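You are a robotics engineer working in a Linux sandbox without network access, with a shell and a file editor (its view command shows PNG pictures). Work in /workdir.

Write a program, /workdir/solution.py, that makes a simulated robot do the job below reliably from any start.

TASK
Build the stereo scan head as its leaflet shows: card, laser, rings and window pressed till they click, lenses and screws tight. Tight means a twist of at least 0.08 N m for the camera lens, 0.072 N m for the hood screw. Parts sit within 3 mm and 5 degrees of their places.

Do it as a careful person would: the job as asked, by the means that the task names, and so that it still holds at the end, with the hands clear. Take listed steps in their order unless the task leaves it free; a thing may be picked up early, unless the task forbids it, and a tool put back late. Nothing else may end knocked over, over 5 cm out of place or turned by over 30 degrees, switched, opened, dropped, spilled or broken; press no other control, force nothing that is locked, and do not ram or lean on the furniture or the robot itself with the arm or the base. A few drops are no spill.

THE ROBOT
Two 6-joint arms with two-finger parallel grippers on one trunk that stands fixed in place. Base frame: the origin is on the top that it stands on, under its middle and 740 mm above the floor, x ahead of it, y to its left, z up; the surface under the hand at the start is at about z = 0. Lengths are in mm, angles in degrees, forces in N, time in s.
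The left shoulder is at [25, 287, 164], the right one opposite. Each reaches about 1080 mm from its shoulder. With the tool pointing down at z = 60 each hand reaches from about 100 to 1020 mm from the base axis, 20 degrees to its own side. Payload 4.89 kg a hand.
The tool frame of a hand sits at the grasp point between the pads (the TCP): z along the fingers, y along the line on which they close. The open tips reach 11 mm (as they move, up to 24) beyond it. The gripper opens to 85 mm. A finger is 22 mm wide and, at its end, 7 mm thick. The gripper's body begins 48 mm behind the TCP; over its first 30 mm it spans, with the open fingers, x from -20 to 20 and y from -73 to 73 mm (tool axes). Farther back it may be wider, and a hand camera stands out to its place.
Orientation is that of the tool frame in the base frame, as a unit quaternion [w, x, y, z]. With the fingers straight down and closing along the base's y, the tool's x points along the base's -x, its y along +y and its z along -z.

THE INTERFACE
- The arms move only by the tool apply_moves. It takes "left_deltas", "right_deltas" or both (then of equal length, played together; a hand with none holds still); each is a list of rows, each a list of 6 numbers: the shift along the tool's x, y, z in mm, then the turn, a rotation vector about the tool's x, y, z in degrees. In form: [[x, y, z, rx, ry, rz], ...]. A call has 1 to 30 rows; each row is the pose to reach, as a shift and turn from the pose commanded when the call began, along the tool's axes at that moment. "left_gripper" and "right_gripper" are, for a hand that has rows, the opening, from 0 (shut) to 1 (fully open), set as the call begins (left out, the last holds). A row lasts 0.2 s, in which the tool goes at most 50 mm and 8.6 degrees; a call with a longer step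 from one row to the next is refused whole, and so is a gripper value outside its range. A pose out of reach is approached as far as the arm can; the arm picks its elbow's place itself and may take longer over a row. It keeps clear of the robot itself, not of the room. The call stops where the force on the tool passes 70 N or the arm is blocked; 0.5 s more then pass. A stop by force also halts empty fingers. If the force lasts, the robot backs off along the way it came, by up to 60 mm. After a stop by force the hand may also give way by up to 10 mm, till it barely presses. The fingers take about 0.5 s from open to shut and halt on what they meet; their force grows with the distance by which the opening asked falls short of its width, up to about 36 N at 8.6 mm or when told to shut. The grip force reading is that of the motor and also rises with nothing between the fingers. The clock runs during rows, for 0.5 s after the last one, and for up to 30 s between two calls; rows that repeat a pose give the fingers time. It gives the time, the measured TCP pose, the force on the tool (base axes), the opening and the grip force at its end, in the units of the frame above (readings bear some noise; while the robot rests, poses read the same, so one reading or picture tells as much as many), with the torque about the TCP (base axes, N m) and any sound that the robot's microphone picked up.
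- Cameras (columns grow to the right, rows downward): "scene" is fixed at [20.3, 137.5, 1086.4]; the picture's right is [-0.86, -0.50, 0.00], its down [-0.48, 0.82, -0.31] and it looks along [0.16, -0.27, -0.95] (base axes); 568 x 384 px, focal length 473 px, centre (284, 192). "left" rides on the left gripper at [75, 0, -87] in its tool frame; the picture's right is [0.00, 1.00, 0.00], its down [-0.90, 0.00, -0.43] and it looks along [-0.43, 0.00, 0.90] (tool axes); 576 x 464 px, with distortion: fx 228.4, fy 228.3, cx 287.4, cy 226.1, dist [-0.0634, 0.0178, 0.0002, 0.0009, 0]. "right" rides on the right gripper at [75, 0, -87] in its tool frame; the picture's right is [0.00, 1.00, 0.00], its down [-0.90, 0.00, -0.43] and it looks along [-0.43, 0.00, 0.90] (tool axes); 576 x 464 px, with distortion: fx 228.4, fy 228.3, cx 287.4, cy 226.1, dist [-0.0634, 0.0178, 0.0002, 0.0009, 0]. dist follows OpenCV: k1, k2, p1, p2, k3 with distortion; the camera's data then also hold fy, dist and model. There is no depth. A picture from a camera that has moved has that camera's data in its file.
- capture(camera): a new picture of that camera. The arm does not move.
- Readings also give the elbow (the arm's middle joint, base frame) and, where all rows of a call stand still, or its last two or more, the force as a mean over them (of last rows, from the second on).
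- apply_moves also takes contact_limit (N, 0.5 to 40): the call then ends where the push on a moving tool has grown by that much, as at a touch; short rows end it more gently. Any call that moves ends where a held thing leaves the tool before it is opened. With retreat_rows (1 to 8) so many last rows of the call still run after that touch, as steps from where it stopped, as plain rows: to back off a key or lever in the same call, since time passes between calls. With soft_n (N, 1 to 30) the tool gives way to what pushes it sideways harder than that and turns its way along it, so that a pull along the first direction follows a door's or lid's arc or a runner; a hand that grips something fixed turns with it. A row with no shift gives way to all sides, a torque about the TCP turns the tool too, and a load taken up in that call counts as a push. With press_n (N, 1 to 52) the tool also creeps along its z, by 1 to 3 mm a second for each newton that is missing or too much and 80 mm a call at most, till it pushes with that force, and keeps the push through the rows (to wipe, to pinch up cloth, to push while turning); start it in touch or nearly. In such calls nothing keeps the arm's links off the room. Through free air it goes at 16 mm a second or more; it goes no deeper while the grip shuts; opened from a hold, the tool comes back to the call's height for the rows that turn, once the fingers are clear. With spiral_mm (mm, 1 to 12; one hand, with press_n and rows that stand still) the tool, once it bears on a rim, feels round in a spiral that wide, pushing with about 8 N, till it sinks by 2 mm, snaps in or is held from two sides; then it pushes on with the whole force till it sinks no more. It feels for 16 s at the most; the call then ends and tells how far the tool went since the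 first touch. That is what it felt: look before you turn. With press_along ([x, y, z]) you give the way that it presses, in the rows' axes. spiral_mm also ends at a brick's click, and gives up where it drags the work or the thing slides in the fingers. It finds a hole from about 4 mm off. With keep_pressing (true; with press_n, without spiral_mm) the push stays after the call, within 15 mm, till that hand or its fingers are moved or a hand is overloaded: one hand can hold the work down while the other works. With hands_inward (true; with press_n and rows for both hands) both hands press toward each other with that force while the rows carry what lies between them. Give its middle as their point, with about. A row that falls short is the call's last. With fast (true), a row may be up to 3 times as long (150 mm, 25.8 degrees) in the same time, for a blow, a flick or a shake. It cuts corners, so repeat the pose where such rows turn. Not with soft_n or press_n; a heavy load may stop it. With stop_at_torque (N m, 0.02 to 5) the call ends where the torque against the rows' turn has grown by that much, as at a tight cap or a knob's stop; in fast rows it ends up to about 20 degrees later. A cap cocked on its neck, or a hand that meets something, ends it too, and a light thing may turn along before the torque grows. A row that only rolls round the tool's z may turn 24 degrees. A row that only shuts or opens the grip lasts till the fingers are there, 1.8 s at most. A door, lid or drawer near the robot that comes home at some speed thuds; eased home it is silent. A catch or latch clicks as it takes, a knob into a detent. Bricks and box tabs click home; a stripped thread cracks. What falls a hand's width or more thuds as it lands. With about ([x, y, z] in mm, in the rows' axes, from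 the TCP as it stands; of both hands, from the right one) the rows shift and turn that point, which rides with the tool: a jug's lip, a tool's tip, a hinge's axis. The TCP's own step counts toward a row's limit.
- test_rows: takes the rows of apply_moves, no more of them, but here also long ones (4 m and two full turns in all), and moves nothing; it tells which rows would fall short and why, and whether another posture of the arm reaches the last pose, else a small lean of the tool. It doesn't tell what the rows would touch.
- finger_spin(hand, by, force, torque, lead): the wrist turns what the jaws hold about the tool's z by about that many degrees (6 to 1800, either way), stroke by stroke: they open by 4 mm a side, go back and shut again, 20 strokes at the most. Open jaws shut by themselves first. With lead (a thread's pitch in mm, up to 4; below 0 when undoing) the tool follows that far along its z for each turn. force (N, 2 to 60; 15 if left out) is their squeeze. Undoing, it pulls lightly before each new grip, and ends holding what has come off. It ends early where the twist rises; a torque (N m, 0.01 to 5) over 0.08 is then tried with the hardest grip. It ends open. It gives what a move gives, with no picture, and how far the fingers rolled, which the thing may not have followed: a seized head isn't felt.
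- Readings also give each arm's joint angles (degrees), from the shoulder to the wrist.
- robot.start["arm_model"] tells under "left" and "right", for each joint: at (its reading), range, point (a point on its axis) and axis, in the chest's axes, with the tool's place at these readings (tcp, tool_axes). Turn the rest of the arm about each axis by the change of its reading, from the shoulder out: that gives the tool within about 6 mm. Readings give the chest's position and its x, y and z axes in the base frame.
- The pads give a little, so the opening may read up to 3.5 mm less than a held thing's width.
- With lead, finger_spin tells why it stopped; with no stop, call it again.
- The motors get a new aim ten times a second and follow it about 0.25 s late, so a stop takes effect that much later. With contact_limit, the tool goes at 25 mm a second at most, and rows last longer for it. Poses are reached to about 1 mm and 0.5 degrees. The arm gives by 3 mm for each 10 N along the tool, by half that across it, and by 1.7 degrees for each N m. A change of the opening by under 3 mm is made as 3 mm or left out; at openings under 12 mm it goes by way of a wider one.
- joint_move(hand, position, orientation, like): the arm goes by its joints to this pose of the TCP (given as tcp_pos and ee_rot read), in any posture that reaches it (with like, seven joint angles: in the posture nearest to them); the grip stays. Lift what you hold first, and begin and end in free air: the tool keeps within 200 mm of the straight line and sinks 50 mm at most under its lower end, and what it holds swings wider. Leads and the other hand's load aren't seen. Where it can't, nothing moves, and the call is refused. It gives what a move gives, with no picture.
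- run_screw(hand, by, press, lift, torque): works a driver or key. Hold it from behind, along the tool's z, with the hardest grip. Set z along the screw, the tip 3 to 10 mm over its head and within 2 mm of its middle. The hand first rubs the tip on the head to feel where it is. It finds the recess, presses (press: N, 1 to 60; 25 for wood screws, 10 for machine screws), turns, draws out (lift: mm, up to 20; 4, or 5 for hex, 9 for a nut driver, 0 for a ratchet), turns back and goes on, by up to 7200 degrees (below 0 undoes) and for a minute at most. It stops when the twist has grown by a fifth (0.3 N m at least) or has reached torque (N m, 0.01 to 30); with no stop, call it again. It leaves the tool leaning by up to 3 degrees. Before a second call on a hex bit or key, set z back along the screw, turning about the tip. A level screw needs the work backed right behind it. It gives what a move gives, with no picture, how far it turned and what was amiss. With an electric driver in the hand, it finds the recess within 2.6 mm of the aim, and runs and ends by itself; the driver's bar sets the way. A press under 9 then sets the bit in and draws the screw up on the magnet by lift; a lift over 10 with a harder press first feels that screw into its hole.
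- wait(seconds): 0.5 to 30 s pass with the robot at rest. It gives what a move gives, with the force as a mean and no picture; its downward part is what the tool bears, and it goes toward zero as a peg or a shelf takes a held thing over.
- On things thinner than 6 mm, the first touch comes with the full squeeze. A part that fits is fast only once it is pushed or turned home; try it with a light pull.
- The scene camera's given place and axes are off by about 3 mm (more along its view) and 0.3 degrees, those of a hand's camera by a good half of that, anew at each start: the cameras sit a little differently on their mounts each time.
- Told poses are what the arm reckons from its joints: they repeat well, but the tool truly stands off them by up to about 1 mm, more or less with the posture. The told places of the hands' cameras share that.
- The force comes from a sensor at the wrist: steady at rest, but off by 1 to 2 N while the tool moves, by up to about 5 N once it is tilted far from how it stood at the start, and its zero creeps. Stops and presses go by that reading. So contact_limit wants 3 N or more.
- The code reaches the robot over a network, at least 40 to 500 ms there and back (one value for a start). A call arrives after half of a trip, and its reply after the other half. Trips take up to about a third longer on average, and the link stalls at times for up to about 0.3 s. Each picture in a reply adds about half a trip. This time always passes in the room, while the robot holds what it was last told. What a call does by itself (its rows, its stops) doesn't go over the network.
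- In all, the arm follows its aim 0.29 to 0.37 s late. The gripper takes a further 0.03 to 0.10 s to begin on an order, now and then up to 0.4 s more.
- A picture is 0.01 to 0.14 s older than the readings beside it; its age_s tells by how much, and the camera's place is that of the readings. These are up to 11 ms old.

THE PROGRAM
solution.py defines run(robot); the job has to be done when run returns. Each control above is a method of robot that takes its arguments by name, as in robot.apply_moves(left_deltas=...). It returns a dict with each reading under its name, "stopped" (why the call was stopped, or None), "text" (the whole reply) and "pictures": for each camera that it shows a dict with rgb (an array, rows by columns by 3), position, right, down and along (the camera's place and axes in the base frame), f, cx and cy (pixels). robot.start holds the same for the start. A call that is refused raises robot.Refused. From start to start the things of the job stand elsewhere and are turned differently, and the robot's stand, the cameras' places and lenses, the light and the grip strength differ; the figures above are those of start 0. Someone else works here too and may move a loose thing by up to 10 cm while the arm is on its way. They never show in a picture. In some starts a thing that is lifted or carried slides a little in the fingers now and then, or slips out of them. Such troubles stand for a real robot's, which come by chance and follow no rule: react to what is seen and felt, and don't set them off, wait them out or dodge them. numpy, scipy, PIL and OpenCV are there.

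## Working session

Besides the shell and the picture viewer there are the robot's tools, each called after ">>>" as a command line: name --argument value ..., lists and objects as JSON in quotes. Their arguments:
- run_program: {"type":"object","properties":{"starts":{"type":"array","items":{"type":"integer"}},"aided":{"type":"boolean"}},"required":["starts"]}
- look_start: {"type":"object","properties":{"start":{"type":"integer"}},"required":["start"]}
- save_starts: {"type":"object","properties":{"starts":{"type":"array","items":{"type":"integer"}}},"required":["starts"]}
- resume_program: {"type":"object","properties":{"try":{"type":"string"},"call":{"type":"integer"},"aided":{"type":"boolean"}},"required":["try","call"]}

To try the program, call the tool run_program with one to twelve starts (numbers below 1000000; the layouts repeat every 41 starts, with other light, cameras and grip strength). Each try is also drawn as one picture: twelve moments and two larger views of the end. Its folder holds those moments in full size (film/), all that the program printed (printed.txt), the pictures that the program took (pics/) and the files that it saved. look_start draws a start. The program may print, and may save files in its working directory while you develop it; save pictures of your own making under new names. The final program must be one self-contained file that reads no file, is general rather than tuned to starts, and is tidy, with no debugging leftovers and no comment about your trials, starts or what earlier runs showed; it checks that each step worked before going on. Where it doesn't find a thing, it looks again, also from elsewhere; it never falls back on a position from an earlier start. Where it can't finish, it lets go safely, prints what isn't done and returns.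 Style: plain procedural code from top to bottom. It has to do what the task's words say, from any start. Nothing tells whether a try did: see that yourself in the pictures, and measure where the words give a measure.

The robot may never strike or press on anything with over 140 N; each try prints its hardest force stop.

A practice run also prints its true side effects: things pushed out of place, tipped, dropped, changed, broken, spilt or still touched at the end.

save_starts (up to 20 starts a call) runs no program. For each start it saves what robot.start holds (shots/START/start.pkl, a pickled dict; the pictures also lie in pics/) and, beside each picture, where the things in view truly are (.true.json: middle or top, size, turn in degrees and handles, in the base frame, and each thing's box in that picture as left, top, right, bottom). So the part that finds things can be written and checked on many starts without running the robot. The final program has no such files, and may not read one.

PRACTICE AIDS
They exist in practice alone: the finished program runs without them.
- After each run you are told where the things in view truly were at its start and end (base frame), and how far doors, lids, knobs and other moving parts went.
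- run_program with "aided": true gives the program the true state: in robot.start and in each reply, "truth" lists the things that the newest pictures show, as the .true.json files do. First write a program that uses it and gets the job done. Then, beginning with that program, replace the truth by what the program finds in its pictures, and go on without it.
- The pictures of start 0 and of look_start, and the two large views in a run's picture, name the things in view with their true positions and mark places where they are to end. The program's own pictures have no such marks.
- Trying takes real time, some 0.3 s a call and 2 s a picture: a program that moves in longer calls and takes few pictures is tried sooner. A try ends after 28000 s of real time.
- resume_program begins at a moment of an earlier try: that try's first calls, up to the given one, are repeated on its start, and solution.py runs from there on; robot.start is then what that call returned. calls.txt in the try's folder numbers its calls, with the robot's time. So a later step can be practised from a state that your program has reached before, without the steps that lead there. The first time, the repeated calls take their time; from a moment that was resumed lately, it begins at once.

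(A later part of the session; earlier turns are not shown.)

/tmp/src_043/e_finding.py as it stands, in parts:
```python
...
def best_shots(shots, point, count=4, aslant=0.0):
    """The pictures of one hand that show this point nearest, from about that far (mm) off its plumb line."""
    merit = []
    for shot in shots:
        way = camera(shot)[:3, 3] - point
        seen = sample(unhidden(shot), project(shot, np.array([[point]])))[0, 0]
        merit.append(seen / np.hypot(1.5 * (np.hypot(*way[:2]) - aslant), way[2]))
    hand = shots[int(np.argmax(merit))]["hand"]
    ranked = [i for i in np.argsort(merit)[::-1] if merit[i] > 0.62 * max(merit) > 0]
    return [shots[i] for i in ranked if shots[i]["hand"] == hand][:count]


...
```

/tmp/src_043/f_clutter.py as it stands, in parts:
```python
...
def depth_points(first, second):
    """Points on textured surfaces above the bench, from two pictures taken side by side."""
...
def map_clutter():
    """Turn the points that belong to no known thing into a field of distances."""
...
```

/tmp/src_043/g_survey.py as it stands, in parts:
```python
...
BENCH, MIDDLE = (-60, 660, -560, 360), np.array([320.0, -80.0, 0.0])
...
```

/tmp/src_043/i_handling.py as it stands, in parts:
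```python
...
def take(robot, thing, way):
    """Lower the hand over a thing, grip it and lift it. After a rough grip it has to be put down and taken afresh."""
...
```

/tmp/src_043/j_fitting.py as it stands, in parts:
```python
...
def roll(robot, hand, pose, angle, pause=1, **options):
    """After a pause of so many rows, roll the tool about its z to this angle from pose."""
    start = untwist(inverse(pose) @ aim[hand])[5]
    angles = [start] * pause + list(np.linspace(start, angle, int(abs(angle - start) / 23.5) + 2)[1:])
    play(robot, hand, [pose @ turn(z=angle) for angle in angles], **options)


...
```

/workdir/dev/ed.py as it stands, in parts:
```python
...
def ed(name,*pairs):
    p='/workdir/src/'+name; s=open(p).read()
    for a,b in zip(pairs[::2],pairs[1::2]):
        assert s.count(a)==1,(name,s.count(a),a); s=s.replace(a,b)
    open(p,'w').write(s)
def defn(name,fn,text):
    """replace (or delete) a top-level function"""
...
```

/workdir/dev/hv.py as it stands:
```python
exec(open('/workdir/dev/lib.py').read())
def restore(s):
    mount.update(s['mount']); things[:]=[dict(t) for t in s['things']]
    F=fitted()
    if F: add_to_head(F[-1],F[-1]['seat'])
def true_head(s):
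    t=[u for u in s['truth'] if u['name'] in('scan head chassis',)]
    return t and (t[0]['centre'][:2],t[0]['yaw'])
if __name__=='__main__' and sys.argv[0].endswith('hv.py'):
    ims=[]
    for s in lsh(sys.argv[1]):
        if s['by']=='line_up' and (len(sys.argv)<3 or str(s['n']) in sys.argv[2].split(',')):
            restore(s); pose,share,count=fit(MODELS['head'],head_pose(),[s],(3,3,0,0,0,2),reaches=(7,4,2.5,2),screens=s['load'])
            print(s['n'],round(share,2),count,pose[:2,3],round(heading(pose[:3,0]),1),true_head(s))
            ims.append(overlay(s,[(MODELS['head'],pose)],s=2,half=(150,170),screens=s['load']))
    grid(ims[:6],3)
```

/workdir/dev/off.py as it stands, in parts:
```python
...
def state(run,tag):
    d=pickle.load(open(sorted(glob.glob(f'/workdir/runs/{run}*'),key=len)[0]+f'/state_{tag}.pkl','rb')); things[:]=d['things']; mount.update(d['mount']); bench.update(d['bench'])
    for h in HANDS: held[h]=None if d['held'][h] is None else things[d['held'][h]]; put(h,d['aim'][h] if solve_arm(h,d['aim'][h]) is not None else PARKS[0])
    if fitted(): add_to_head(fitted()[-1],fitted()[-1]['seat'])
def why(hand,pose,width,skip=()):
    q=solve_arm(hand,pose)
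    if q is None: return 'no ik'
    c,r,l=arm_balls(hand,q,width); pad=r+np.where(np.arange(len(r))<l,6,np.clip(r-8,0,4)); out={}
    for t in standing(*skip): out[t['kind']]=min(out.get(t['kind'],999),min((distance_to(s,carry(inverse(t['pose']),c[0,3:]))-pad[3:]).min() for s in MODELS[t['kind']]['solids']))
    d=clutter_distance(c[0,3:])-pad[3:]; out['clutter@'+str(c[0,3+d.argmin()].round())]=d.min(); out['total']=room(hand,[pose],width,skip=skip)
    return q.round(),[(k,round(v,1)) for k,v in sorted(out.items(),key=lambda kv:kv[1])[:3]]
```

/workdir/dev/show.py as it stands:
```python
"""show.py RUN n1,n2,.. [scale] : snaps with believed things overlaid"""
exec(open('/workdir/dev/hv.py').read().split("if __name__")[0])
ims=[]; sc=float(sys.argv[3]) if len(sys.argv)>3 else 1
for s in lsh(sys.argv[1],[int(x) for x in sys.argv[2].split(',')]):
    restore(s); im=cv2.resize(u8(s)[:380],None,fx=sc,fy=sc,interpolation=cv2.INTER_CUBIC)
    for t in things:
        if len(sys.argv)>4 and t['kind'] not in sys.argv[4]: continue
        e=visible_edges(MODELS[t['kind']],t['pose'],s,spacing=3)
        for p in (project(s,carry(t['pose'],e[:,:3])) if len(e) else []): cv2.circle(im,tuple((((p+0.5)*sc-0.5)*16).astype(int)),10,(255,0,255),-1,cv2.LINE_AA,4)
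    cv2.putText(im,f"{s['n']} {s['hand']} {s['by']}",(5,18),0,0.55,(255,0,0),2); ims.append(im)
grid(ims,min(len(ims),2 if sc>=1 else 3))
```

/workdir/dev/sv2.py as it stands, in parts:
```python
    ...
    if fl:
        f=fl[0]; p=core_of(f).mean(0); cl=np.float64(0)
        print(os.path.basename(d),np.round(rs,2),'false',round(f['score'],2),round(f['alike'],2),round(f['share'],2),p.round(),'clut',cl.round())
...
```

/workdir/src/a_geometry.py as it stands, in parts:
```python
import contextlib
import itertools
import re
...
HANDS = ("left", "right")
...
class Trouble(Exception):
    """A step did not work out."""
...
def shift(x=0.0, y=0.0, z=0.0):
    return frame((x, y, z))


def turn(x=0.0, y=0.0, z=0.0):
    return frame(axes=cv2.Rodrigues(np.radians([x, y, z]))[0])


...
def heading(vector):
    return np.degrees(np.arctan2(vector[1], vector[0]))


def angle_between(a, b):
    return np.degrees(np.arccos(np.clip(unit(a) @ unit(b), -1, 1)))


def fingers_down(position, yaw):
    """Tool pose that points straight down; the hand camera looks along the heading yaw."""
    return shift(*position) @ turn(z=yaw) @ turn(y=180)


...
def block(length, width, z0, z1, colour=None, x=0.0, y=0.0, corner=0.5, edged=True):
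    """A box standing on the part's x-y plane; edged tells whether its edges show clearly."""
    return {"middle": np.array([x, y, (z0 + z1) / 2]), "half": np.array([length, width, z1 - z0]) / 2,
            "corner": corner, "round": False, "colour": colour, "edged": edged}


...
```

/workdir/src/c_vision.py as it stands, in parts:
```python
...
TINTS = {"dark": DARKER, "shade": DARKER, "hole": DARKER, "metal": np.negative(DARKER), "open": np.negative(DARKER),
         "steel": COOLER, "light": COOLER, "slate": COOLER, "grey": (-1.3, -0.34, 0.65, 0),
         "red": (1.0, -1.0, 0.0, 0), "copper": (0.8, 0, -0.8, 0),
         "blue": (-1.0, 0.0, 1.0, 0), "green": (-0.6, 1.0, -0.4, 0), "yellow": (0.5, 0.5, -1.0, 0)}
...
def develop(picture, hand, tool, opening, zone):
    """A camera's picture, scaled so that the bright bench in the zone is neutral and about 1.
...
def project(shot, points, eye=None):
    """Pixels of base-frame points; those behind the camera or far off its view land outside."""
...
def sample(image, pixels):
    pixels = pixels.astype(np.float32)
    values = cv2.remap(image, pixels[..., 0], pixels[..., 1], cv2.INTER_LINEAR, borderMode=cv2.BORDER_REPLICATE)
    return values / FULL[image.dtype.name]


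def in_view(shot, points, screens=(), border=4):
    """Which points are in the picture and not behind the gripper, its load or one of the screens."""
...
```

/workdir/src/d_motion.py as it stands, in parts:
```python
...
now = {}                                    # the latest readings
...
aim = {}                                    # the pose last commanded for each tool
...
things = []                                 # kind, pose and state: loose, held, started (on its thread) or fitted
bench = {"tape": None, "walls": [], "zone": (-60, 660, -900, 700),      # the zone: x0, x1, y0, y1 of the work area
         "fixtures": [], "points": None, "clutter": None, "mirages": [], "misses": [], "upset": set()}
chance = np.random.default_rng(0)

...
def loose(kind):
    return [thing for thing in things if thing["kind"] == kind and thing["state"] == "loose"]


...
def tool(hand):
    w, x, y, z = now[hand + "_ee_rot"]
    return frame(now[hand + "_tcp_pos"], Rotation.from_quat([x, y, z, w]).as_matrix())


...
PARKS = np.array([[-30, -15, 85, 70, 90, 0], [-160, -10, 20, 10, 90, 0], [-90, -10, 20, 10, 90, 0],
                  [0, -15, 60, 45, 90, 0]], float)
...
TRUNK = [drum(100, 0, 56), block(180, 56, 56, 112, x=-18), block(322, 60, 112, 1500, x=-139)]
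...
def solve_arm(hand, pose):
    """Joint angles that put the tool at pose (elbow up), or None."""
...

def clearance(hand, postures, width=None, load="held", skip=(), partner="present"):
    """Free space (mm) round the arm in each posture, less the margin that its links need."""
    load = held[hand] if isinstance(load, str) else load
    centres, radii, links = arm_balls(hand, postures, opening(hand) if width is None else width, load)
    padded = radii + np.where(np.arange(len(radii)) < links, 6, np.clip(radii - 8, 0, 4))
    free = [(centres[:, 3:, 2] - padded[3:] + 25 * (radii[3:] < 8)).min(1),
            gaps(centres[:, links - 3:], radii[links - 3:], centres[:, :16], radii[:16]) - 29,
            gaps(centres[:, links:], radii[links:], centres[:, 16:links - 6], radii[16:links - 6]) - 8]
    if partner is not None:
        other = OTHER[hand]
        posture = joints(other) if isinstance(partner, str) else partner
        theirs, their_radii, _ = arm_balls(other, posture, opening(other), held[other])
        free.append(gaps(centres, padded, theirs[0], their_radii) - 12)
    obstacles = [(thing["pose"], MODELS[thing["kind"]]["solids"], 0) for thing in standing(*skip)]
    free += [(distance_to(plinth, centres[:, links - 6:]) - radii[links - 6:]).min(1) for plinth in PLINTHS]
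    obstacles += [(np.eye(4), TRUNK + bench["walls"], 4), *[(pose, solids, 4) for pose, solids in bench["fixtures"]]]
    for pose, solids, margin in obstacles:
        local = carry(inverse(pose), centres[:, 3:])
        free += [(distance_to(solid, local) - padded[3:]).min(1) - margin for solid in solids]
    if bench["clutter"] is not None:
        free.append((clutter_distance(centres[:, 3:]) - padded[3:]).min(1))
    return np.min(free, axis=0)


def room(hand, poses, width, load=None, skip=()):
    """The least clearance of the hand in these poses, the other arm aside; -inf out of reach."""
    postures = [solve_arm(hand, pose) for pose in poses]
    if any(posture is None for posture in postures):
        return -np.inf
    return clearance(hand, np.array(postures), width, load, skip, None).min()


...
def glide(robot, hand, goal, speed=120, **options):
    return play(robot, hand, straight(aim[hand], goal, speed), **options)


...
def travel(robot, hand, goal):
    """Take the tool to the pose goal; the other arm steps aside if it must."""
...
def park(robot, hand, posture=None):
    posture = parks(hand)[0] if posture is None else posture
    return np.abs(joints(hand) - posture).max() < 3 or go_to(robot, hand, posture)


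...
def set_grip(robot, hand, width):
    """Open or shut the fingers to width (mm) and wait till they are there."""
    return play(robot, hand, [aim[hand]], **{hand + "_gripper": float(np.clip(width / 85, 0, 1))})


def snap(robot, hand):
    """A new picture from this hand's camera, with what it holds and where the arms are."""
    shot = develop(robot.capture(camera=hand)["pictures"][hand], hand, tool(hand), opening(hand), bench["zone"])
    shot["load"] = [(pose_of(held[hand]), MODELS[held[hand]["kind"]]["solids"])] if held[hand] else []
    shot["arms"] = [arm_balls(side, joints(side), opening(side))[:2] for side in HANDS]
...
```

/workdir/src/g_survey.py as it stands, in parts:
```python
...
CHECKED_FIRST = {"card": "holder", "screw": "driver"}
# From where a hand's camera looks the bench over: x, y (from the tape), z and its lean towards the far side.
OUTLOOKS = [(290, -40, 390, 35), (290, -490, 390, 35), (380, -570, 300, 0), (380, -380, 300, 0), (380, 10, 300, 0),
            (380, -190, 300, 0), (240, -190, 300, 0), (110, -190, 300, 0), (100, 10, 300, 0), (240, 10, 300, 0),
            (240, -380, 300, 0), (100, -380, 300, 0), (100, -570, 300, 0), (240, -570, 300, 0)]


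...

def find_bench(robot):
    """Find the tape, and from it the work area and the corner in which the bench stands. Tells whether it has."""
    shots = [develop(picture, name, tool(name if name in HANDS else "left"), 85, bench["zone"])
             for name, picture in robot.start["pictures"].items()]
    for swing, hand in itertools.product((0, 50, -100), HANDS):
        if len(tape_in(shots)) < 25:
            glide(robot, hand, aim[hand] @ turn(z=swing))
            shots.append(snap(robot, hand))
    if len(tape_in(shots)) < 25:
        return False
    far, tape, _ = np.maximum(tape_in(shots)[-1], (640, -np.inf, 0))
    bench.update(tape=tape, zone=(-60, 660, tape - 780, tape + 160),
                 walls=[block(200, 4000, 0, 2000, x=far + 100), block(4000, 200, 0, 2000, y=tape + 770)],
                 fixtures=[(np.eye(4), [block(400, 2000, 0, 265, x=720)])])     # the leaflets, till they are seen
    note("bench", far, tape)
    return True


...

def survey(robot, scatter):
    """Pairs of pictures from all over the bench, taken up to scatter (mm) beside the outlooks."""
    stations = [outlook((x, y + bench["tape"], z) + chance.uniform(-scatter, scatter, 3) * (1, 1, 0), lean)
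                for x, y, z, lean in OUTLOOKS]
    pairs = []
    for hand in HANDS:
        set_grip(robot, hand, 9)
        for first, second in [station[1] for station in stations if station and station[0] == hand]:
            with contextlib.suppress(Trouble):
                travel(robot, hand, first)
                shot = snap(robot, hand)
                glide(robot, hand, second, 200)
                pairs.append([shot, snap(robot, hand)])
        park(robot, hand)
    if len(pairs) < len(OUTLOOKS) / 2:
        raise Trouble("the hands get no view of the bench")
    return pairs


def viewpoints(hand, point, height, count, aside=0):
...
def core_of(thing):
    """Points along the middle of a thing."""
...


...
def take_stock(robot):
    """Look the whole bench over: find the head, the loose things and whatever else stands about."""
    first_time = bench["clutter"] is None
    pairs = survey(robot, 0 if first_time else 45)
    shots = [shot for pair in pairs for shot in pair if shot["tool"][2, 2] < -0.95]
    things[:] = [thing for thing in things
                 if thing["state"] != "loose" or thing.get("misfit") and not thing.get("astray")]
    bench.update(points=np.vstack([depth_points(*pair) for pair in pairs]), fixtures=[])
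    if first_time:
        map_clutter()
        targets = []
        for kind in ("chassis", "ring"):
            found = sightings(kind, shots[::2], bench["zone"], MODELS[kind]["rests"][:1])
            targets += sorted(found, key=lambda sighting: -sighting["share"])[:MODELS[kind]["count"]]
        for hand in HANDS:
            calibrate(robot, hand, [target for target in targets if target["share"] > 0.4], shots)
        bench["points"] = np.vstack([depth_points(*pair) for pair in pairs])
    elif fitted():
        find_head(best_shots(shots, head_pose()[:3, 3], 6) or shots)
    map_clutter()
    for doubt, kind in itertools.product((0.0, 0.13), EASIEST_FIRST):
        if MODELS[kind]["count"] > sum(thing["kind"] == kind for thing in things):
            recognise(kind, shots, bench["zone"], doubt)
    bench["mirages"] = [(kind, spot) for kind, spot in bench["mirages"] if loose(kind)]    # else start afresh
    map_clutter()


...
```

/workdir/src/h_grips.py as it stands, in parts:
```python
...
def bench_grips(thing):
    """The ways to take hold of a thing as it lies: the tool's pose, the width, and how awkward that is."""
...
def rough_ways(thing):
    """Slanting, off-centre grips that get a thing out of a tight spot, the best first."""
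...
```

```bash
cd /workdir; cat > /tmp/e.py <<'EOF'
exec(open('/workdir/dev/ed.py').read())
defn('g_survey.py','tape_in','''
def follow_tape(shots):
    """Find the yellow tape left of the work area, and by it the corner in which the bench stands, if it shows."""
    grid, marks = np.mgrid[-200:900:5, -500:620:4, 0:1][..., 0].transpose(1, 2, 0), False
    for shot in shots:
        yellow = sample(shot["layers"], project(shot, grid)) @ TINTS["yellow"]
        ridge = yellow - np.maximum(np.roll(yellow, 4, 1), np.roll(yellow, -4, 1))
        seen = in_view(shot, grid.reshape(-1, 3)).reshape(ridge.shape)
        marks |= ndimage.binary_opening(seen & (ridge > 0.12), np.ones((8, 1)))
    column = ndimage.uniform_filter1d(marks.sum(0, float), 3).argmax()
    if marks[:, column].sum() > 25:
        end, tape, _ = grid[marks[:, column], column][-1]
        bench.update(tape=tape, zone=(-60, 660, tape - 780, tape + 160), depth=max(bench["depth"], end - 5))
        note("bench", end, tape)
''')
defn('g_survey.py','find_bench','''
def find_bench(robot):
    """Find out how the bench stands to the robot, looking to the sides if need be. Tells whether that worked."""
    follow_tape([develop(picture, name, tool(name if name in HANDS else "left"), 85, bench["zone"])
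                 for name, picture in robot.start["pictures"].items()])
    for swing, hand in itertools.product((0, 50, -100), HANDS):
        if bench["tape"] is None:
            glide(robot, hand, aim[hand] @ turn(z=swing))
            follow_tape([snap(robot, hand)])
    return bench["tape"] is not None
''')
defn('g_survey.py','outlook','''
def outlook(hand, eye, lean):
    """Two free poses side by side for a pair of pictures from about there, or None."""
    for yaw, ahead in [(0, 0), (0, 50), *itertools.product((-40, 40, -80, 80), (0, 50))]:
        first = fingers_down(eye, yaw) @ shift(-ahead) @ turn(y=-lean) @ shift(-75, 0, 87)
        poses = [first, first @ shift(y=45 if hand == "right" else -45)]
        if room(hand, poses, 9) > 10:
            return poses
    return None
''')
defn('g_survey.py','survey','''
def survey(robot, scatter):
    """Pairs of pictures from all over the bench, taken up to scatter (mm) beside the outlooks."""
    pairs = []
    for hand in HANDS:
        set_grip(robot, hand, 9)
        for x, y, z, lean in OUTLOOKS[hand]:
            poses = outlook(hand, (x, y + bench["tape"], z) + chance.uniform(-scatter, scatter, 3) * (1, 1, 0), lean)
            with contextlib.suppress(Trouble):
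                if poses:
                    travel(robot, hand, poses[0])
                    first = snap(robot, hand)
                    glide(robot, hand, poses[1], 200)
                    pairs.append([first, snap(robot, hand)])
        park(robot, hand)
    if len(pairs) < 6:
        raise Trouble("the hands get no view of the bench")
    return pairs
''')
ed('g_survey.py','''# From where a hand's camera looks the bench over: x, y (from the tape), z and its lean towards the far side.
OUTLOOKS = [(290, -40, 390, 35), (290, -490, 390, 35), (380, -570, 300, 0), (380, -380, 300, 0), (380, 10, 300, 0),
            (380, -190, 300, 0), (240, -190, 300, 0), (110, -190, 300, 0), (100, 10, 300, 0), (240, 10, 300, 0),
            (240, -380, 300, 0), (100, -380, 300, 0), (100, -570, 300, 0), (240, -570, 300, 0)]
''','''# Where each hand's camera looks the bench over: x, y (from the tape), z and its lean towards the far side.
OUTLOOKS = {"left": [(290, -40, 390, 35), (380, 10, 300, 0), (380, -190, 300, 0), (240, -190, 300, 0),
                     (110, -190, 300, 0), (100, 10, 300, 0), (240, 10, 300, 0)],
            "right": [(290, -490, 390, 35), (380, -570, 300, 0), (380, -380, 300, 0), (240, -380, 300, 0),
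                      (100, -380, 300, 0), (100, -570, 300, 0), (240, -570, 300, 0)]}
''','''    bench.update(points=np.vstack([depth_points(*pair) for pair in pairs]), fixtures=[])
    if first_time:
        map_clutter()
''','''    bench["points"] = np.vstack([depth_points(*pair) for pair in pairs])
    if first_time:
        follow_tape([pair[0] for pair in pairs])
        map_clutter()
''')
ed('d_motion.py','''bench = {"tape": None, "walls": [], "zone": (-60, 660, -900, 700),      # the zone: x0, x1, y0, y1 of the work area
         "fixtures": [], "points": None, "clutter": None, "mirages": [], "misses": [], "upset": set()}
''','''bench = {"tape": None,                      # the y of the tape line left of the work area
         "depth": 640,                      # how far the bench surely reaches ahead
         "zone": (-60, 660, -900, 700),     # x0, x1, y0 and y1 of the work area
         "points": None, "clutter": None,   # what stands about: points on it, and the distances from it
         "mirages": [], "misses": [],       # things seen and then not found; grips that failed
         "upset": set()}                    # the kinds of things that may lie in any way
''','''    obstacles += [(np.eye(4), TRUNK + bench["walls"], 4), *[(pose, solids, 4) for pose, solids in bench["fixtures"]]]
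    for pose, solids, margin in obstacles:
''','''    for pose, solids, margin in [*obstacles, (np.eye(4), TRUNK + walls(), 4)]:
''','''def clearance(hand''','''def walls():
    """The corner in which the bench stands and, till they have been mapped, the room that its leaflets take."""
    corner = [block(200, 4000, 0, 2000, x=bench["depth"] + 100), block(4000, 200, 0, 2000, y=bench["tape"] + 770)]
    return corner + [block(400, 4000, 0, 265, x=720)] * (bench["clutter"] is None)


def clearance(hand''')
ed('e_finding.py','''    merit = []
    for shot in shots:
        way = camera''','''    merit = []
    if not shots:
        return []
    for shot in shots:
        way = camera''')
EOF
python3 /tmp/e.py; cat >> dev/lib.py <<'EOF'
bench.update(tape=190.0,depth=690,zone=(-60,660,-560,360)); BENCH=bench['zone']
EOF
cat > /tmp/t.py <<'EOF'
exec(open('/workdir/dev/off.py').read())
def note(*a): pass
class R: pass
B=dict(bench,tape=None,depth=640,zone=(-60,660,-900,700))
for s in sorted(map(int,os.listdir('/workdir/shots'))):
    st=pickle.load(open(f'/workdir/shots/{s}/start.pkl','rb')); now.update(st); r=R(); r.start=st; bench.update(B)
    ok=find_bench(r); print(s,ok,bench['tape'],bench['depth'],end=' | ')
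    if s in (2,25):
        print()
        for h in HANDS:
          for x,y,z,l in OUTLOOKS[h]:
            o=outlook(h,np.array([x,y+bench['tape'],z],float),l); print('    ',h,(x,int(y+bench['tape'])),o and (o[0][:3,3].round(),round(heading(-o[0][:3,0])),[clearance(h,solve_arm(h,o[0]),9,None,partner=p).round() for p in PARKS]))
EOF
python3 /tmp/t.py; python3 - <<'EOF'
exec(open('/workdir/dev/hv.py').read().split("if __name__")[0])
for r in ('043_start54','043_start46','042_start51','043_start20'):
    A=[pickle.load(open(f,'rb')) for f in sorted(glob.glob(f'/workdir/runs/{r}/sh/*.pkl'))[:26:2]]; bench['depth']=640
    follow_tape(A); print(r,bench['tape'],bench['depth'])
EOF
```

```text
0 True 224 685 | 1 True 228 655 | 2 True 172 685 | 
     left (290, 132) (array([401., 132., 362.]), 0, [array([40.]), array([40.]), array([40.]), array([40.])])
     left (380, 182) (array([455., 182., 213.]), 0, [array([18.]), array([18.]), array([18.]), array([18.])])
     left (380, -18) (array([455., -18., 213.]), 0, [array([18.]), array([18.]), array([18.]), array([18.])])
     left (240, -18) (array([315., -18., 213.]), 0, [array([50.]), array([50.]), array([50.]), array([50.])])
     left (110, -18) (array([185., -18., 213.]), 0, [array([50.]), array([50.]), array([50.]), array([50.])])
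     left (100, 182) (array([175., 182., 213.]), 0, [array([50.]), array([50.]), array([50.]), array([50.])])
     left (240, 182) (array([315., 182., 213.]), 0, [array([50.]), array([50.]), array([50.]), array([50.])])
     right (290, -318) (array([ 401., -318.,  362.]), 0, [array([53.]), array([53.]), array([53.]), array([53.])])
     right (380, -398) (array([ 455., -398.,  213.]), 0, [array([18.]), array([18.]), array([18.]), array([18.])])
     right (380, -208) (array([ 455., -208.,  213.]), 0, [array([18.]), array([18.]), array([18.]), array([18.])])
     right (240, -208) (array([ 315., -208.,  213.]), 0, [array([50.]), array([50.]), array([50.]), array([50.])])
     right (100, -208) (array([ 175., -208.,  213.]), 0, [array([50.]), array([50.]), array([50.]), array([50.])])
     right (100, -398) None
     right (240, -398) (array([ 315., -398.,  213.]), 0, [array([50.]), array([50.]), array([50.]), array([50.])])
3 True 220 690 | 4 True 220 695 | 5 True 220 640 | 6 True 224 690 | 7 True 216 690 | 8 True 172 640 | 9 True 224 690 | 10 True 176 640 | 11 True 168 740 | 12 True 220 690 | 13 True 176 640 | 14 True 172 640 | 15 True 220 690 | 16 True 220 675 | 17 True 120 740 | 18 True 172 685 | 19 True 172 740 | 21 True 168 735 | 25 True -132 735 | 
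     left (290, -172) (array([ 401., -172.,  362.]), 0, [array([34.]), array([34.]), array([34.]), array([33.])])
     left (380, -122) (array([ 455., -122.,  213.]), 0, [array([18.]), array([18.]), array([18.]), array([18.])])
     left (380, -322) None
     left (240, -322) (array([ 365., -322.,  213.]), 0, [array([18.]), array([18.]), array([18.]), array([18.])])
     left (110, -322) (array([ 167., -274.,  213.]), 40, [array([-43.]), array([45.]), array([-19.]), array([5.])])
     left (100, -122) (array([ 175., -122.,  213.]), 0, [array([46.]), array([47.]), array([47.]), array([47.])])
     left (240, -122) (array([ 315., -122.,  213.]), 0, [array([50.]), array([50.]), array([50.]), array([50.])])
     right (290, -622) (array([ 401., -622.,  362.]), 0, [array([67.]), array([67.]), array([67.]), array([67.])])
     right (380, -702) (array([ 455., -702.,  213.]), 0, [array([18.]), array([18.]), array([18.]), array([18.])])
     right (380, -512) (array([ 455., -512.,  213.]), 0, [array([18.]), array([18.]), array([18.]), array([18.])])
     right (240, -512) (array([ 315., -512.,  213.]), 0, [array([27.]), array([27.]), array([27.]), array([27.])])
     right (100, -512) (array([ 122., -635.,  213.]), -80, [array([50.]), array([50.]), array([50.]), array([50.])])
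     right (100, -702) (array([ 175., -702.,  213.]), 0, [array([50.]), array([50.]), array([50.]), array([50.])])
     right (240, -702) (array([ 315., -702.,  213.]), 0, [array([50.]), array([50.]), array([50.]), array([50.])])
28 True 176 740 | 29 True 172 740 | 30 True 124 740 | 31 True 228 735 | 32 True 224 640 | 33 True 224 740 | 34 True 224 690 | 35 True 224 690 | 36 True 168 735 | 37 True 168 725 | 38 True 172 740 | 39 True 172 735 | 40 True 176 735 | 043_start54 172 735
043_start46 224 640
042_start51 172 640
043_start20 172 735
```

```bash
cd /workdir; dev/sm 043_start21 | awk '/===== 8/{p=1} p' | head -60 | cut -c1-200
```

```text
===== 8 screw 397
 > way screw left -8.07 False 42.0 40.0
 > close screw [0.89 0.41 0.88 0.88 0.61 0.61 0.39] 0.98 [-0.04 1.94 -0.36 0.84 0. -0.09]
 > short 0.02 [ 0.24 -0.07 0.18 -0.03 0.21 -0.03]
 > TROUBLE the left hand missed the screw
 > way screw right -10.44 False 42.0 40.0
 > close screw [0. 0.] 0.17 [0. 0. 0. 0. 0. 0.]
 > TROUBLE there is no room to take the screw
 > TROUBLE there is no room to take the screw
 > head 0.86 13 1580 [ 0.17 0.12 0. 0. 0. -0.01]
 > TROUBLE there is no room to take the screw
 > TROUBLE there is no room to take the screw
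 > TROUBLE there is no room to take the screw
 > head 0.94 1 2888 [ 1.24 -0.82 0. 0. 0. 0.17]
 > TROUBLE there is no room to take the screw
 > TROUBLE there is no room to take the screw
 > TROUBLE there is no room to take the screw
 > head 0.91 1 1492 [-0.07 0.14 0. 0. 0. 0. ]
 > TROUBLE there is no room to take the screw
 > TROUBLE there is no room to take the screw
 > TROUBLE there is no room to take the screw
 > head 0.88 13 2310 [-1.35 0.54 0. 0. 0. -0.05]
 > TROUBLE there is no room to take the screw
 > TROUBLE there is no room to take the screw
 > TROUBLE there is no room to take the screw
 > head 0.84 13 3104 [ 0.1 0.12 0. 0. 0. -0.03]
 > TROUBLE there is no room to take the screw
 > TROUBLE there is no room to take the screw
 > TROUBLE there is no room to take the screw
 > head 0.84 13 1941 [ 0.05 -0.02 0. 0. 0. -0.04]
 > TROUBLE there is no room to take the screw
 > TROUBLE there is no room to take the screw
 > TROUBLE there is no room to take the screw
 > LATE
 > cpu 196.36 real 1226.86
```

```bash
cd /workdir; cat > /tmp/e.py <<'EOF'
exec(open('/workdir/dev/ed.py').read())
defn('g_survey.py','survey','''
def survey(robot, scatter):
    """Pairs of pictures from all over the bench, taken up to scatter (mm) beside the outlooks."""
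    pairs, left_over = [], []
    for hand in HANDS:
        set_grip(robot, hand, 9)
        for x, y, z, lean in OUTLOOKS[hand] + left_over:
            eye = (x, y + bench["tape"], z) + chance.uniform(-scatter, scatter, 3) * (1, 1, 0)
            try:
                first, second = outlook(hand, eye, lean)
                travel(robot, hand, first)
                shot = snap(robot, hand)
                glide(robot, hand, second, 200)
                pairs.append([shot, snap(robot, hand)])
            except Trouble:
                left_over.append((x, y, z, lean))
        park(robot, hand)
    if len(pairs) < 6:
        raise Trouble("the hands get no view of the bench")
    return pairs
''')
ed('g_survey.py','''from about there, or None."""''','''from about there."""''','''            return poses
    return None
''','''            return poses
    raise Trouble(f"the {hand} hand cannot look from there")
''')
ed('a_geometry.py','import contextlib\n','')
EOF
python3 /tmp/e.py; awk '/===== 8/{p=1} p' runs/043_start21/log.txt | grep -v "STATE" | head -64 | cut -c1-190; grep "found screw" runs/043_start21/log.txt
```

```text
===== 8 screw 397
  > way screw left -8.07 False 42.0 40.0
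#398 817.5 apply_moves {'left_deltas': 1, 'left_gripper': 0.49411764705882355} l:[436.5, 484.2, 464.9] F[0.6, -0.3, -0.4] w42.0 left_mean force: [0.63, -0.27, -0.21] | right_mean force: [0.4
#399 823.8 apply_moves {'right_deltas': 27} r:[374.6, -726.3, 524.4] F[-0.3, -0.5, 0.5] w0.0  
#400 828.6 apply_moves {'right_deltas': 19} r:[18.2, -576.4, 727.3] F[0.2, -1.0, -0.6] w0.0  
#401 835.6 apply_moves {'left_deltas': 30} l:[202.0, -299.6, 65.9] F[-0.1, -2.0, -2.0] w42.0  
#402 snap left by approach
  > close screw [0.89 0.41 0.88 0.88 0.61 0.61 0.39] 0.98 [-0.04  1.94 -0.36  0.84  0.   -0.09]
#403 837.4 apply_moves {'left_deltas': 1} l:[201.4, -301.8, 57.6] F[0.0, -1.9, -1.6] w42.0  
#404 839.6 apply_moves {'left_deltas': 5, 'contact_limit': 5} l:[189.9, -320.4, 32.2] F[0.1, -2.4, -1.6] w42.0  
#405 842.3 apply_moves {'left_deltas': 9, 'contact_limit': 3} l:[186.5, -325.0, 24.0] F[-0.3, -2.2, -0.8] w42.0 stopped in row 9 (left hand): the force on the tool changed by as much as was 
#406 843.4 apply_moves {'left_deltas': 1} l:[186.4, -324.9, 25.5] F[0.2, -2.5, -2.0] w42.0  
  > short 0.02 [ 0.24 -0.07  0.18 -0.03  0.21 -0.03]
#407 845.4 apply_moves {'left_deltas': 1, 'left_gripper': 0.0} l:[186.4, -325.0, 25.5] F[-0.5, -1.9, -2.1] w0.0 left_mean force: [-0.35, -2.07, -1.58] | right_mean force: [0.3, -1.05, -0.48]
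#408 846.7 apply_moves {'left_deltas': 1, 'left_gripper': 0.49411764705882355} l:[186.4, -325.0, 25.5] F[-0.6, -2.1, -1.6] w41.6 left_mean force: [-0.5, -2.11, -1.84] | right_mean force: [0.
#409 848.5 apply_moves {'left_deltas': 5} l:[203.3, -296.9, 63.7] F[-0.1, -2.6, -1.6] w41.6  
  > TROUBLE the left hand missed the screw
  > way screw right -10.44 False 42.0 40.0
#410 850.2 apply_moves {'right_deltas': 1, 'right_gripper': 0.49411764705882355} r:[18.3, -576.3, 727.3] F[0.4, -1.1, -0.6] w42.4 left_mean force: [-0.37, -2.37, -1.92] | right_mean force: [
#411 857.1 apply_moves {'left_deltas': 30} l:[436.1, 483.3, 466.6] F[0.8, -0.5, 0.2] w41.6  
#412 862.7 apply_moves {'right_deltas': 23} r:[378.6, -537.3, 285.9] F[0.5, -1.0, -0.4] w42.4  
#413 865.8 apply_moves {'right_deltas': 11} r:[204.3, -298.9, 62.1] F[1.2, -0.2, 0.2] w42.4  
#414 snap right by approach
  > close screw [0. 0.] 0.17 [0. 0. 0. 0. 0. 0.]
#415 867.7 apply_moves {'left_deltas': 1, 'left_gripper': 0.10588235294117647} l:[436.1, 483.2, 466.6] F[0.9, -0.6, -0.1] w9.6 left_mean force: [0.86, -0.57, 0.01] | right_mean force: [1.33,
#416 873.2 apply_moves {'right_deltas': 23} r:[119.5, -724.8, 570.9] F[0.4, -0.6, -1.0] w42.4  
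#417 876.6 apply_moves {'right_deltas': 11} r:[16.4, -577.9, 726.1] F[0.6, -1.4, -0.5] w42.4  
#418 883.2 apply_moves {'left_deltas': 28} l:[213.6, -321.8, 169.6] F[0.9, -0.4, 0.4] w9.6  
#419 snap left by look_round
#420 886.0 apply_moves {'left_deltas': 8} l:[200.2, -306.7, 170.4] F[0.8, 0.0, 0.2] w9.6  
#421 snap left by look_round
#422 888.3 apply_moves {'left_deltas': 5} l:[190.3, -302.7, 170.1] F[0.8, -0.1, 0.1] w9.6  
#423 snap left by look_round
  > found screw 0.84 [ 113.16 -364.86    1.98] [0.98 0.13 0.11] False [0. 0.]
  > TROUBLE there is no room to take the screw
  > TROUBLE there is no room to take the screw
#424 893.6 apply_moves {'left_deltas': 1, 'left_gripper': 0.10588235294117647} l:[190.2, -302.6, 170.1] F[1.1, 0.0, 0.4] w9.6 left_mean force: [0.96, -0.13, 0.13] | right_mean force: [0.21, 
#425 898.0 apply_moves {'left_deltas': 17} l:[388.5, 156.4, 363.5] F[-0.2, -1.7, 0.1] w9.6  
#426 snap left by survey
#427 899.6 apply_moves {'left_deltas': 2} l:[388.1, 111.4, 362.3] F[-0.4, -1.7, -0.2] w9.6  
#428 snap left by survey
#429 902.2 apply_moves {'left_deltas': 7} l:[463.3, 186.0, 213.3] F[0.4, -0.4, 0.5] w9.6  
#430 snap left by survey
#431 903.8 apply_moves {'left_deltas': 2} l:[463.0, 140.6, 213.3] F[1.1, -0.1, 0.0] w9.6  
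#432 snap left by survey
#433 906.4 apply_moves {'left_deltas': 7} l:[490.5, -24.4, 212.6] F[1.0, -0.1, 0.6] w9.6  
#434 snap left by survey
#435 908.0 apply_moves {'left_deltas': 2} l:[490.7, -68.8, 212.3] F[0.6, -0.1, 0.4] w9.6  
#436 snap left by survey
#437 910.9 apply_moves {'left_deltas': 8} l:[277.7, 29.9, 213.1] F[0.9, -0.4, 0.4] w9.6  
#438 snap left by survey
#439 912.5 apply_moves {'left_deltas': 2} l:[277.1, -15.4, 212.9] F[0.5, -0.1, -0.2] w9.6  
#440 snap left by survey
#441 914.9 apply_moves {'left_deltas': 6} l:[161.9, 33.7, 212.3] F[1.1, -0.7, -0.4] w9.6  
#442 snap left by survey
#443 916.5 apply_moves {'left_deltas': 2} l:[161.3, -11.8, 212.5] F[1.0, -0.5, 0.1] w9.6  
#444 snap left by survey
#445 919.1 apply_moves {'left_deltas': 7} l:[159.8, 168.2, 212.6] F[0.8, -0.1, 0.1] w9.6  
#446 snap left by survey
#447 920.6 apply_moves {'left_deltas': 2} l:[160.0, 123.1, 212.7] F[0.5, -0.4, -0.1] w9.6  
#448 snap left by survey
#449 923.3 apply_moves {'left_deltas': 7} l:[341.9, 176.1, 213.6] F[0.9, -0.3, 0.0] w9.6  
#450 snap left by survey
#451 924.9 apply_moves {'left_deltas': 2} l:[341.2, 130.7, 212.4] F[0.7, -0.3, 0.0] w9.6  
  > found screw 0.86 [ 170.82 -326.24    1.98] [ 0.86 -0.51  0.11] False [0. 0.]
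  > found screw 0.83 [ 237.74 -260.87    1.98] [-0.94 -0.32  0.11] False [0. 0.]
  > found screw 0.84 [ 113.16 -364.86    1.98] [0.98 0.13 0.11] False [0. 0.]
  > found screw 0.77 [ 111.59 -366.27    1.98] [0.98 0.14 0.11] False [0. 0.]
  > found screw 0.65 [ 112.08 -366.61    1.98] [0.98 0.15 0.11] False [0. 0.]
  > found screw 0.7 [ 112.29 -365.79    1.98] [0.99 0.11 0.11] False [0. 0.]
  > found screw 0.72 [ 111.78 -366.05    1.98] [0.99 0.13 0.11] False [0. 0.]
  > found screw 0.7 [ 111.13 -365.95    1.98] [0.99 0.13 0.11] False [0. 0.]
  > found screw 0.66 [ 111.92 -366.36    1.98] [0.98 0.14 0.11] False [0. 0.]
```

```bash
cd /workdir; python3 dev/show.py 043_start21 402,414,419,423 1.3 screw
```

```text
(no output)
```

View /workdir/v/a.png

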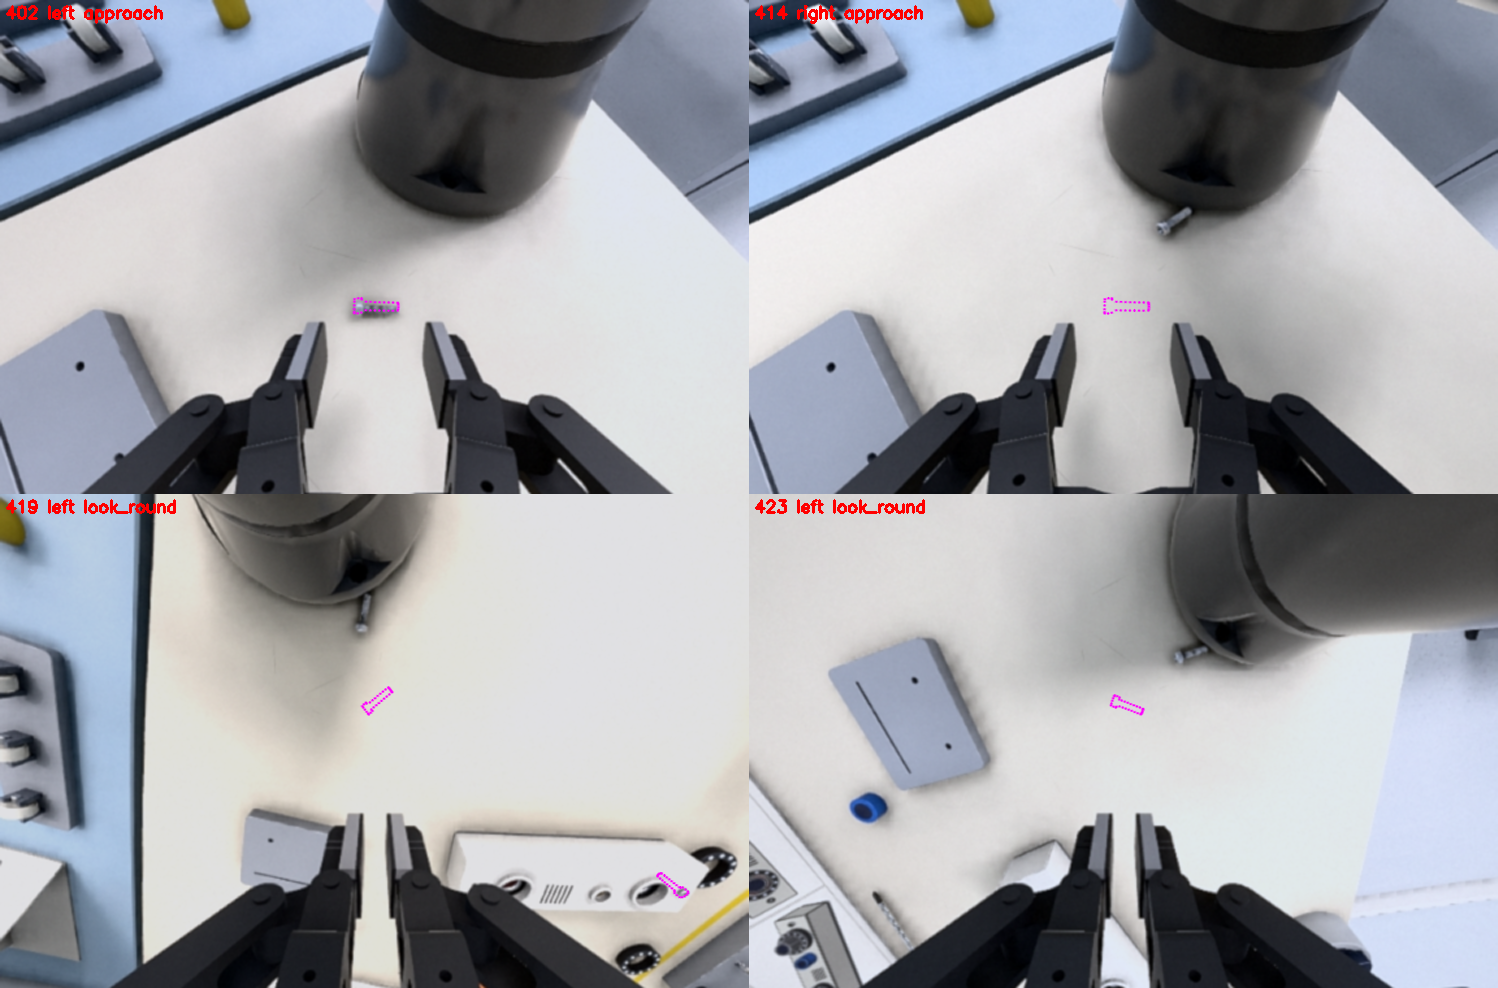

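```bash
cd /workdir; cat > /tmp/t.py <<'EOF'
exec(open('/workdir/dev/off.py').read())
state('043_start21','7'); bench.update(tape=170,depth=740)
t=loose('screw')[0]; print(core_of(t).mean(0))
for h in HANDS:
    for pose,w,a in bench_grips(t):
        print(h,round(w),round(a,1),pose[:3,2].round(2),why(h,pose,w+8,[t]))
r=rough_ways(t); print(len(r)); 
for w in r[:8]: print(w['hand'],round(w['merit'],1),w['width'],round(w['opening']),w['pose'][:3,2],round(angle_between(w['swung'][:3,2],t['pose'][:3,2])))
EOF
python3 /tmp/t.py | sed 's/np.float64//g;s/array//g' | cut -c1-200; grep -h "out of reach" runs/04[23]*/log.txt | cut -c1-330 | head
```

```text
[ 185.48 -334.89    3.83]
left 9 0.0 [-0.61  0.36 -0.71] no ik
left 9 0.0 [-0.61  0.36 -0.71] no ik
left 4 0.0 [ 0. -0. -1.] (([ 71.,  46.,  74., 120.,  90.,  41.]), [('total', (-21.4)), ('hood', (88.9)), ('chassis', (111.5))])
left 26 16.0 [ 0.  0. -1.] (([ 71.,  46.,  73., 119.,  90., 130.]), [('total', (-33.7)), ('holder', (92.6)), ('hood', (102.6))])
left 4 3.0 [-0.  0. -1.] (([  71.,   46.,   74.,  120.,   90., -139.]), [('total', (-21.4)), ('hood', (88.9)), ('holder', (106.0))])
left 26 16.0 [-0. -0. -1.] (([ 71.,  46.,  73., 119.,  90., -50.]), [('total', (-24.7)), ('hood', (79.1)), ('holder', (92.6))])
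left 4 6.3 [ 0.29 -0.17 -0.94] (([ 76.,  43.,  85., 143., 104.,  43.]), [('total', (-23.6)), ('hood', (96.9)), ('chassis', (116.9))])
left 26 22.3 [ 0.17  0.29 -0.94] (([ 75.,  56.,  53.,  94., 104., 136.]), [('total', (-61.9)), ('holder', (98.5)), ('hood', (134.9))])
left 4 9.3 [-0.29  0.17 -0.94] (([  67.,   53.,   58.,   94.,   78., -145.]), [('total', (-34.5)), ('holder', (66.5)), ('hood', (84.3))])
left 26 22.3 [-0.17 -0.29 -0.94] (([ 65.,  42.,  87., 141.,  74., -54.]), [('total', (-0.5)), ('hood', (36.8)), ('chassis', (59.5))])
left 4 6.3 [-0.29  0.17 -0.94] (([67., 53., 58., 94., 78., 35.]), [('total', (-34.5)), ('hood', (84.3)), ('holder', (89.8))])
left 26 22.3 [-0.17 -0.29 -0.94] (([ 65.,  42.,  87., 141.,  74., 126.]), [('total', (-2.0)), ('hood', (66.8)), ('holder', (84.9))])
left 4 9.3 [ 0.29 -0.17 -0.94] (([  76.,   43.,   85.,  143.,  104., -137.]), [('total', (-23.6)), ('hood', (96.9)), ('chassis', (116.9))])
left 26 22.3 [ 0.17  0.29 -0.94] (([ 75.,  56.,  53.,  94., 104., -44.]), [('total', (-61.9)), ('holder', (98.5)), ('hood', (124.2))])
left 4 9.7 [ 0.55 -0.33 -0.77] (([ 81.,  46.,  93., 167., 120.,  42.]), [('total', (-28.9)), ('hood', (90.1)), ('card', (100.2))])
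left 26 25.7 [ 0.33  0.55 -0.77] (([ 79.,  74.,  19.,  61., 115., 146.]), [('total', (-97.8)), ('holder', (104.5)), ('hood', (136.0))])
left 4 12.7 [-0.55  0.33 -0.77] (([  64.,   67.,   32.,   64.,   69., -153.]), [('total', (2.6)), ('holder', (21.9)), ('hood', (82.4))])
left 26 25.7 [-0.33 -0.55 -0.77] (([ 60.,  43.,  98., 163.,  56., -54.]), [('hood', (2.3)), ('total', (2.3)), ('chassis', (22.6))])
left 4 9.7 [-0.55  0.33 -0.77] (([64., 67., 32., 64., 69., 27.]), [('total', (2.6)), ('holder', (52.4)), ('hood', (82.4))])
left 26 25.7 [-0.33 -0.55 -0.77] (([ 60.,  43.,  98., 163.,  56., 126.]), [('total', (13.9)), ('hood', (28.4)), ('chassis', (52.2))])
left 4 12.7 [ 0.55 -0.33 -0.77] (([  81.,   46.,   93.,  167.,  120., -138.]), [('total', (-28.9)), ('hood', (90.1)), ('card', (100.2))])
left 26 25.7 [ 0.33  0.55 -0.77] (([ 79.,  74.,  19.,  61., 115., -34.]), [('total', (-97.8)), ('holder', (104.5)), ('hood', (136.0))])
right 9 0.0 [-0.61  0.36 -0.71] (([-30.,  -6., 151., 100.,  90.,   0.]), [('total', (-15.6)), ('holder', (32.2)), ('hood', (90.1))])
right 9 0.0 [-0.61  0.36 -0.71] no ik
right 4 0.0 [ 0. -0. -1.] no ik
right 26 16.0 [ 0.  0. -1.] no ik
right 4 3.0 [-0.  0. -1.] no ik
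right 26 16.0 [-0. -0. -1.] no ik
right 4 6.3 [ 0.29 -0.17 -0.94] no ik
right 26 22.3 [ 0.17  0.29 -0.94] no ik
right 4 9.3 [-0.29  0.17 -0.94] no ik
right 26 22.3 [-0.17 -0.29 -0.94] no ik
right 4 6.3 [-0.29  0.17 -0.94] no ik
right 26 22.3 [-0.17 -0.29 -0.94] no ik
right 4 9.3 [ 0.29 -0.17 -0.94] no ik
right 26 22.3 [ 0.17  0.29 -0.94] no ik
right 4 9.7 [ 0.55 -0.33 -0.77] no ik
right 26 25.7 [ 0.33  0.55 -0.77] no ik
right 4 12.7 [-0.55  0.33 -0.77] no ik
right 26 25.7 [-0.33 -0.55 -0.77] (([ 22.,  -4., 149., 111., 113., 150.]), [('hood', (2.3)), ('total', (2.3)), ('chassis', (22.6))])
right 4 9.7 [-0.55  0.33 -0.77] (([-30., -15., 155., 100.,  89.,   1.]), [('total', (-46.4)), ('holder', (52.4)), ('hood', (82.4))])
right 26 25.7 [-0.33 -0.55 -0.77] (([ 22.,  -4., 149., 111., 113., -30.]), [('total', (24.4)), ('hood', (28.4)), ('chassis', (52.2))])
right 4 12.7 [ 0.55 -0.33 -0.77] no ik
right 26 25.7 [ 0.33  0.55 -0.77] no ik
112
right 6.9 26.0 38 [-0.28 -0.33 -0.9 ] 9
left 6.7 26.0 36 [-0.29 -0.41 -0.86] 4
left 6.6 26.0 35 [-0.29 -0.46 -0.84] 1
right 6.5 26.0 36 [-0.39 -0.54 -0.75] 6
left 6.4 26.0 35 [-0.29 -0.52 -0.8 ] 1
left 6.3 26.0 34 [-0.3  -0.52 -0.8 ] 0
left 6.3 26.0 39 [-0.42 -0.46 -0.78] 12
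right 6.3 26.0 35 [-0.26 -0.41 -0.87] 1
#148 272.4 apply_moves {'left_deltas': 9} l:[225.9, -310.7, 115.9] F[0.3, -0.5, -1.9] w9.9 left hand out of reach, approached as far as the arm can: row 5 (row 5: the arm would meet the other arm; short by 6.0 mm and 2.0 degrees) 
#150 280.7 apply_moves {'left_deltas': 9} l:[225.7, -311.4, 116.0] F[0.1, -0.8, -2.1] w9.9 left hand out of reach, approached as far as the arm can: row 5 (row 5: the arm would meet the other arm; short by 6.0 mm and 2.0 degrees) 
#422 804.6 apply_moves {'left_deltas': 9} l:[254.7, -284.3, 139.2] F[-0.1, 0.5, 0.0] w9.9 left hand out of reach, approached as far as the arm can: row 4 (row 4: the arm would meet the other arm; short by 10.0 mm and 5.0 degrees) 
#424 810.9 apply_moves {'left_deltas': 9} l:[254.5, -284.7, 139.7] F[-0.1, 0.5, -0.1] w9.9 left hand out of reach, approached as far as the arm can: row 4 (row 4: the arm would meet the other arm; short by 10.0 mm and 5.0 degrees) 
#145 272.2 apply_moves {'left_deltas': 9} l:[225.1, -311.8, 116.3] F[0.5, -1.0, -2.6] w9.9 left hand out of reach, approached as far as the arm can: row 5 (row 5: the arm would meet the other arm; short by 6.0 mm and 2.0 degrees) 
#147 280.6 apply_moves {'left_deltas': 9} l:[226.0, -312.7, 117.4] F[0.3, -0.6, -2.2] w9.9 left hand out of reach, approached as far as the arm can: row 5 (row 5: the arm would meet the other arm; short by 5.0 mm and 2.0 degrees) 
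```

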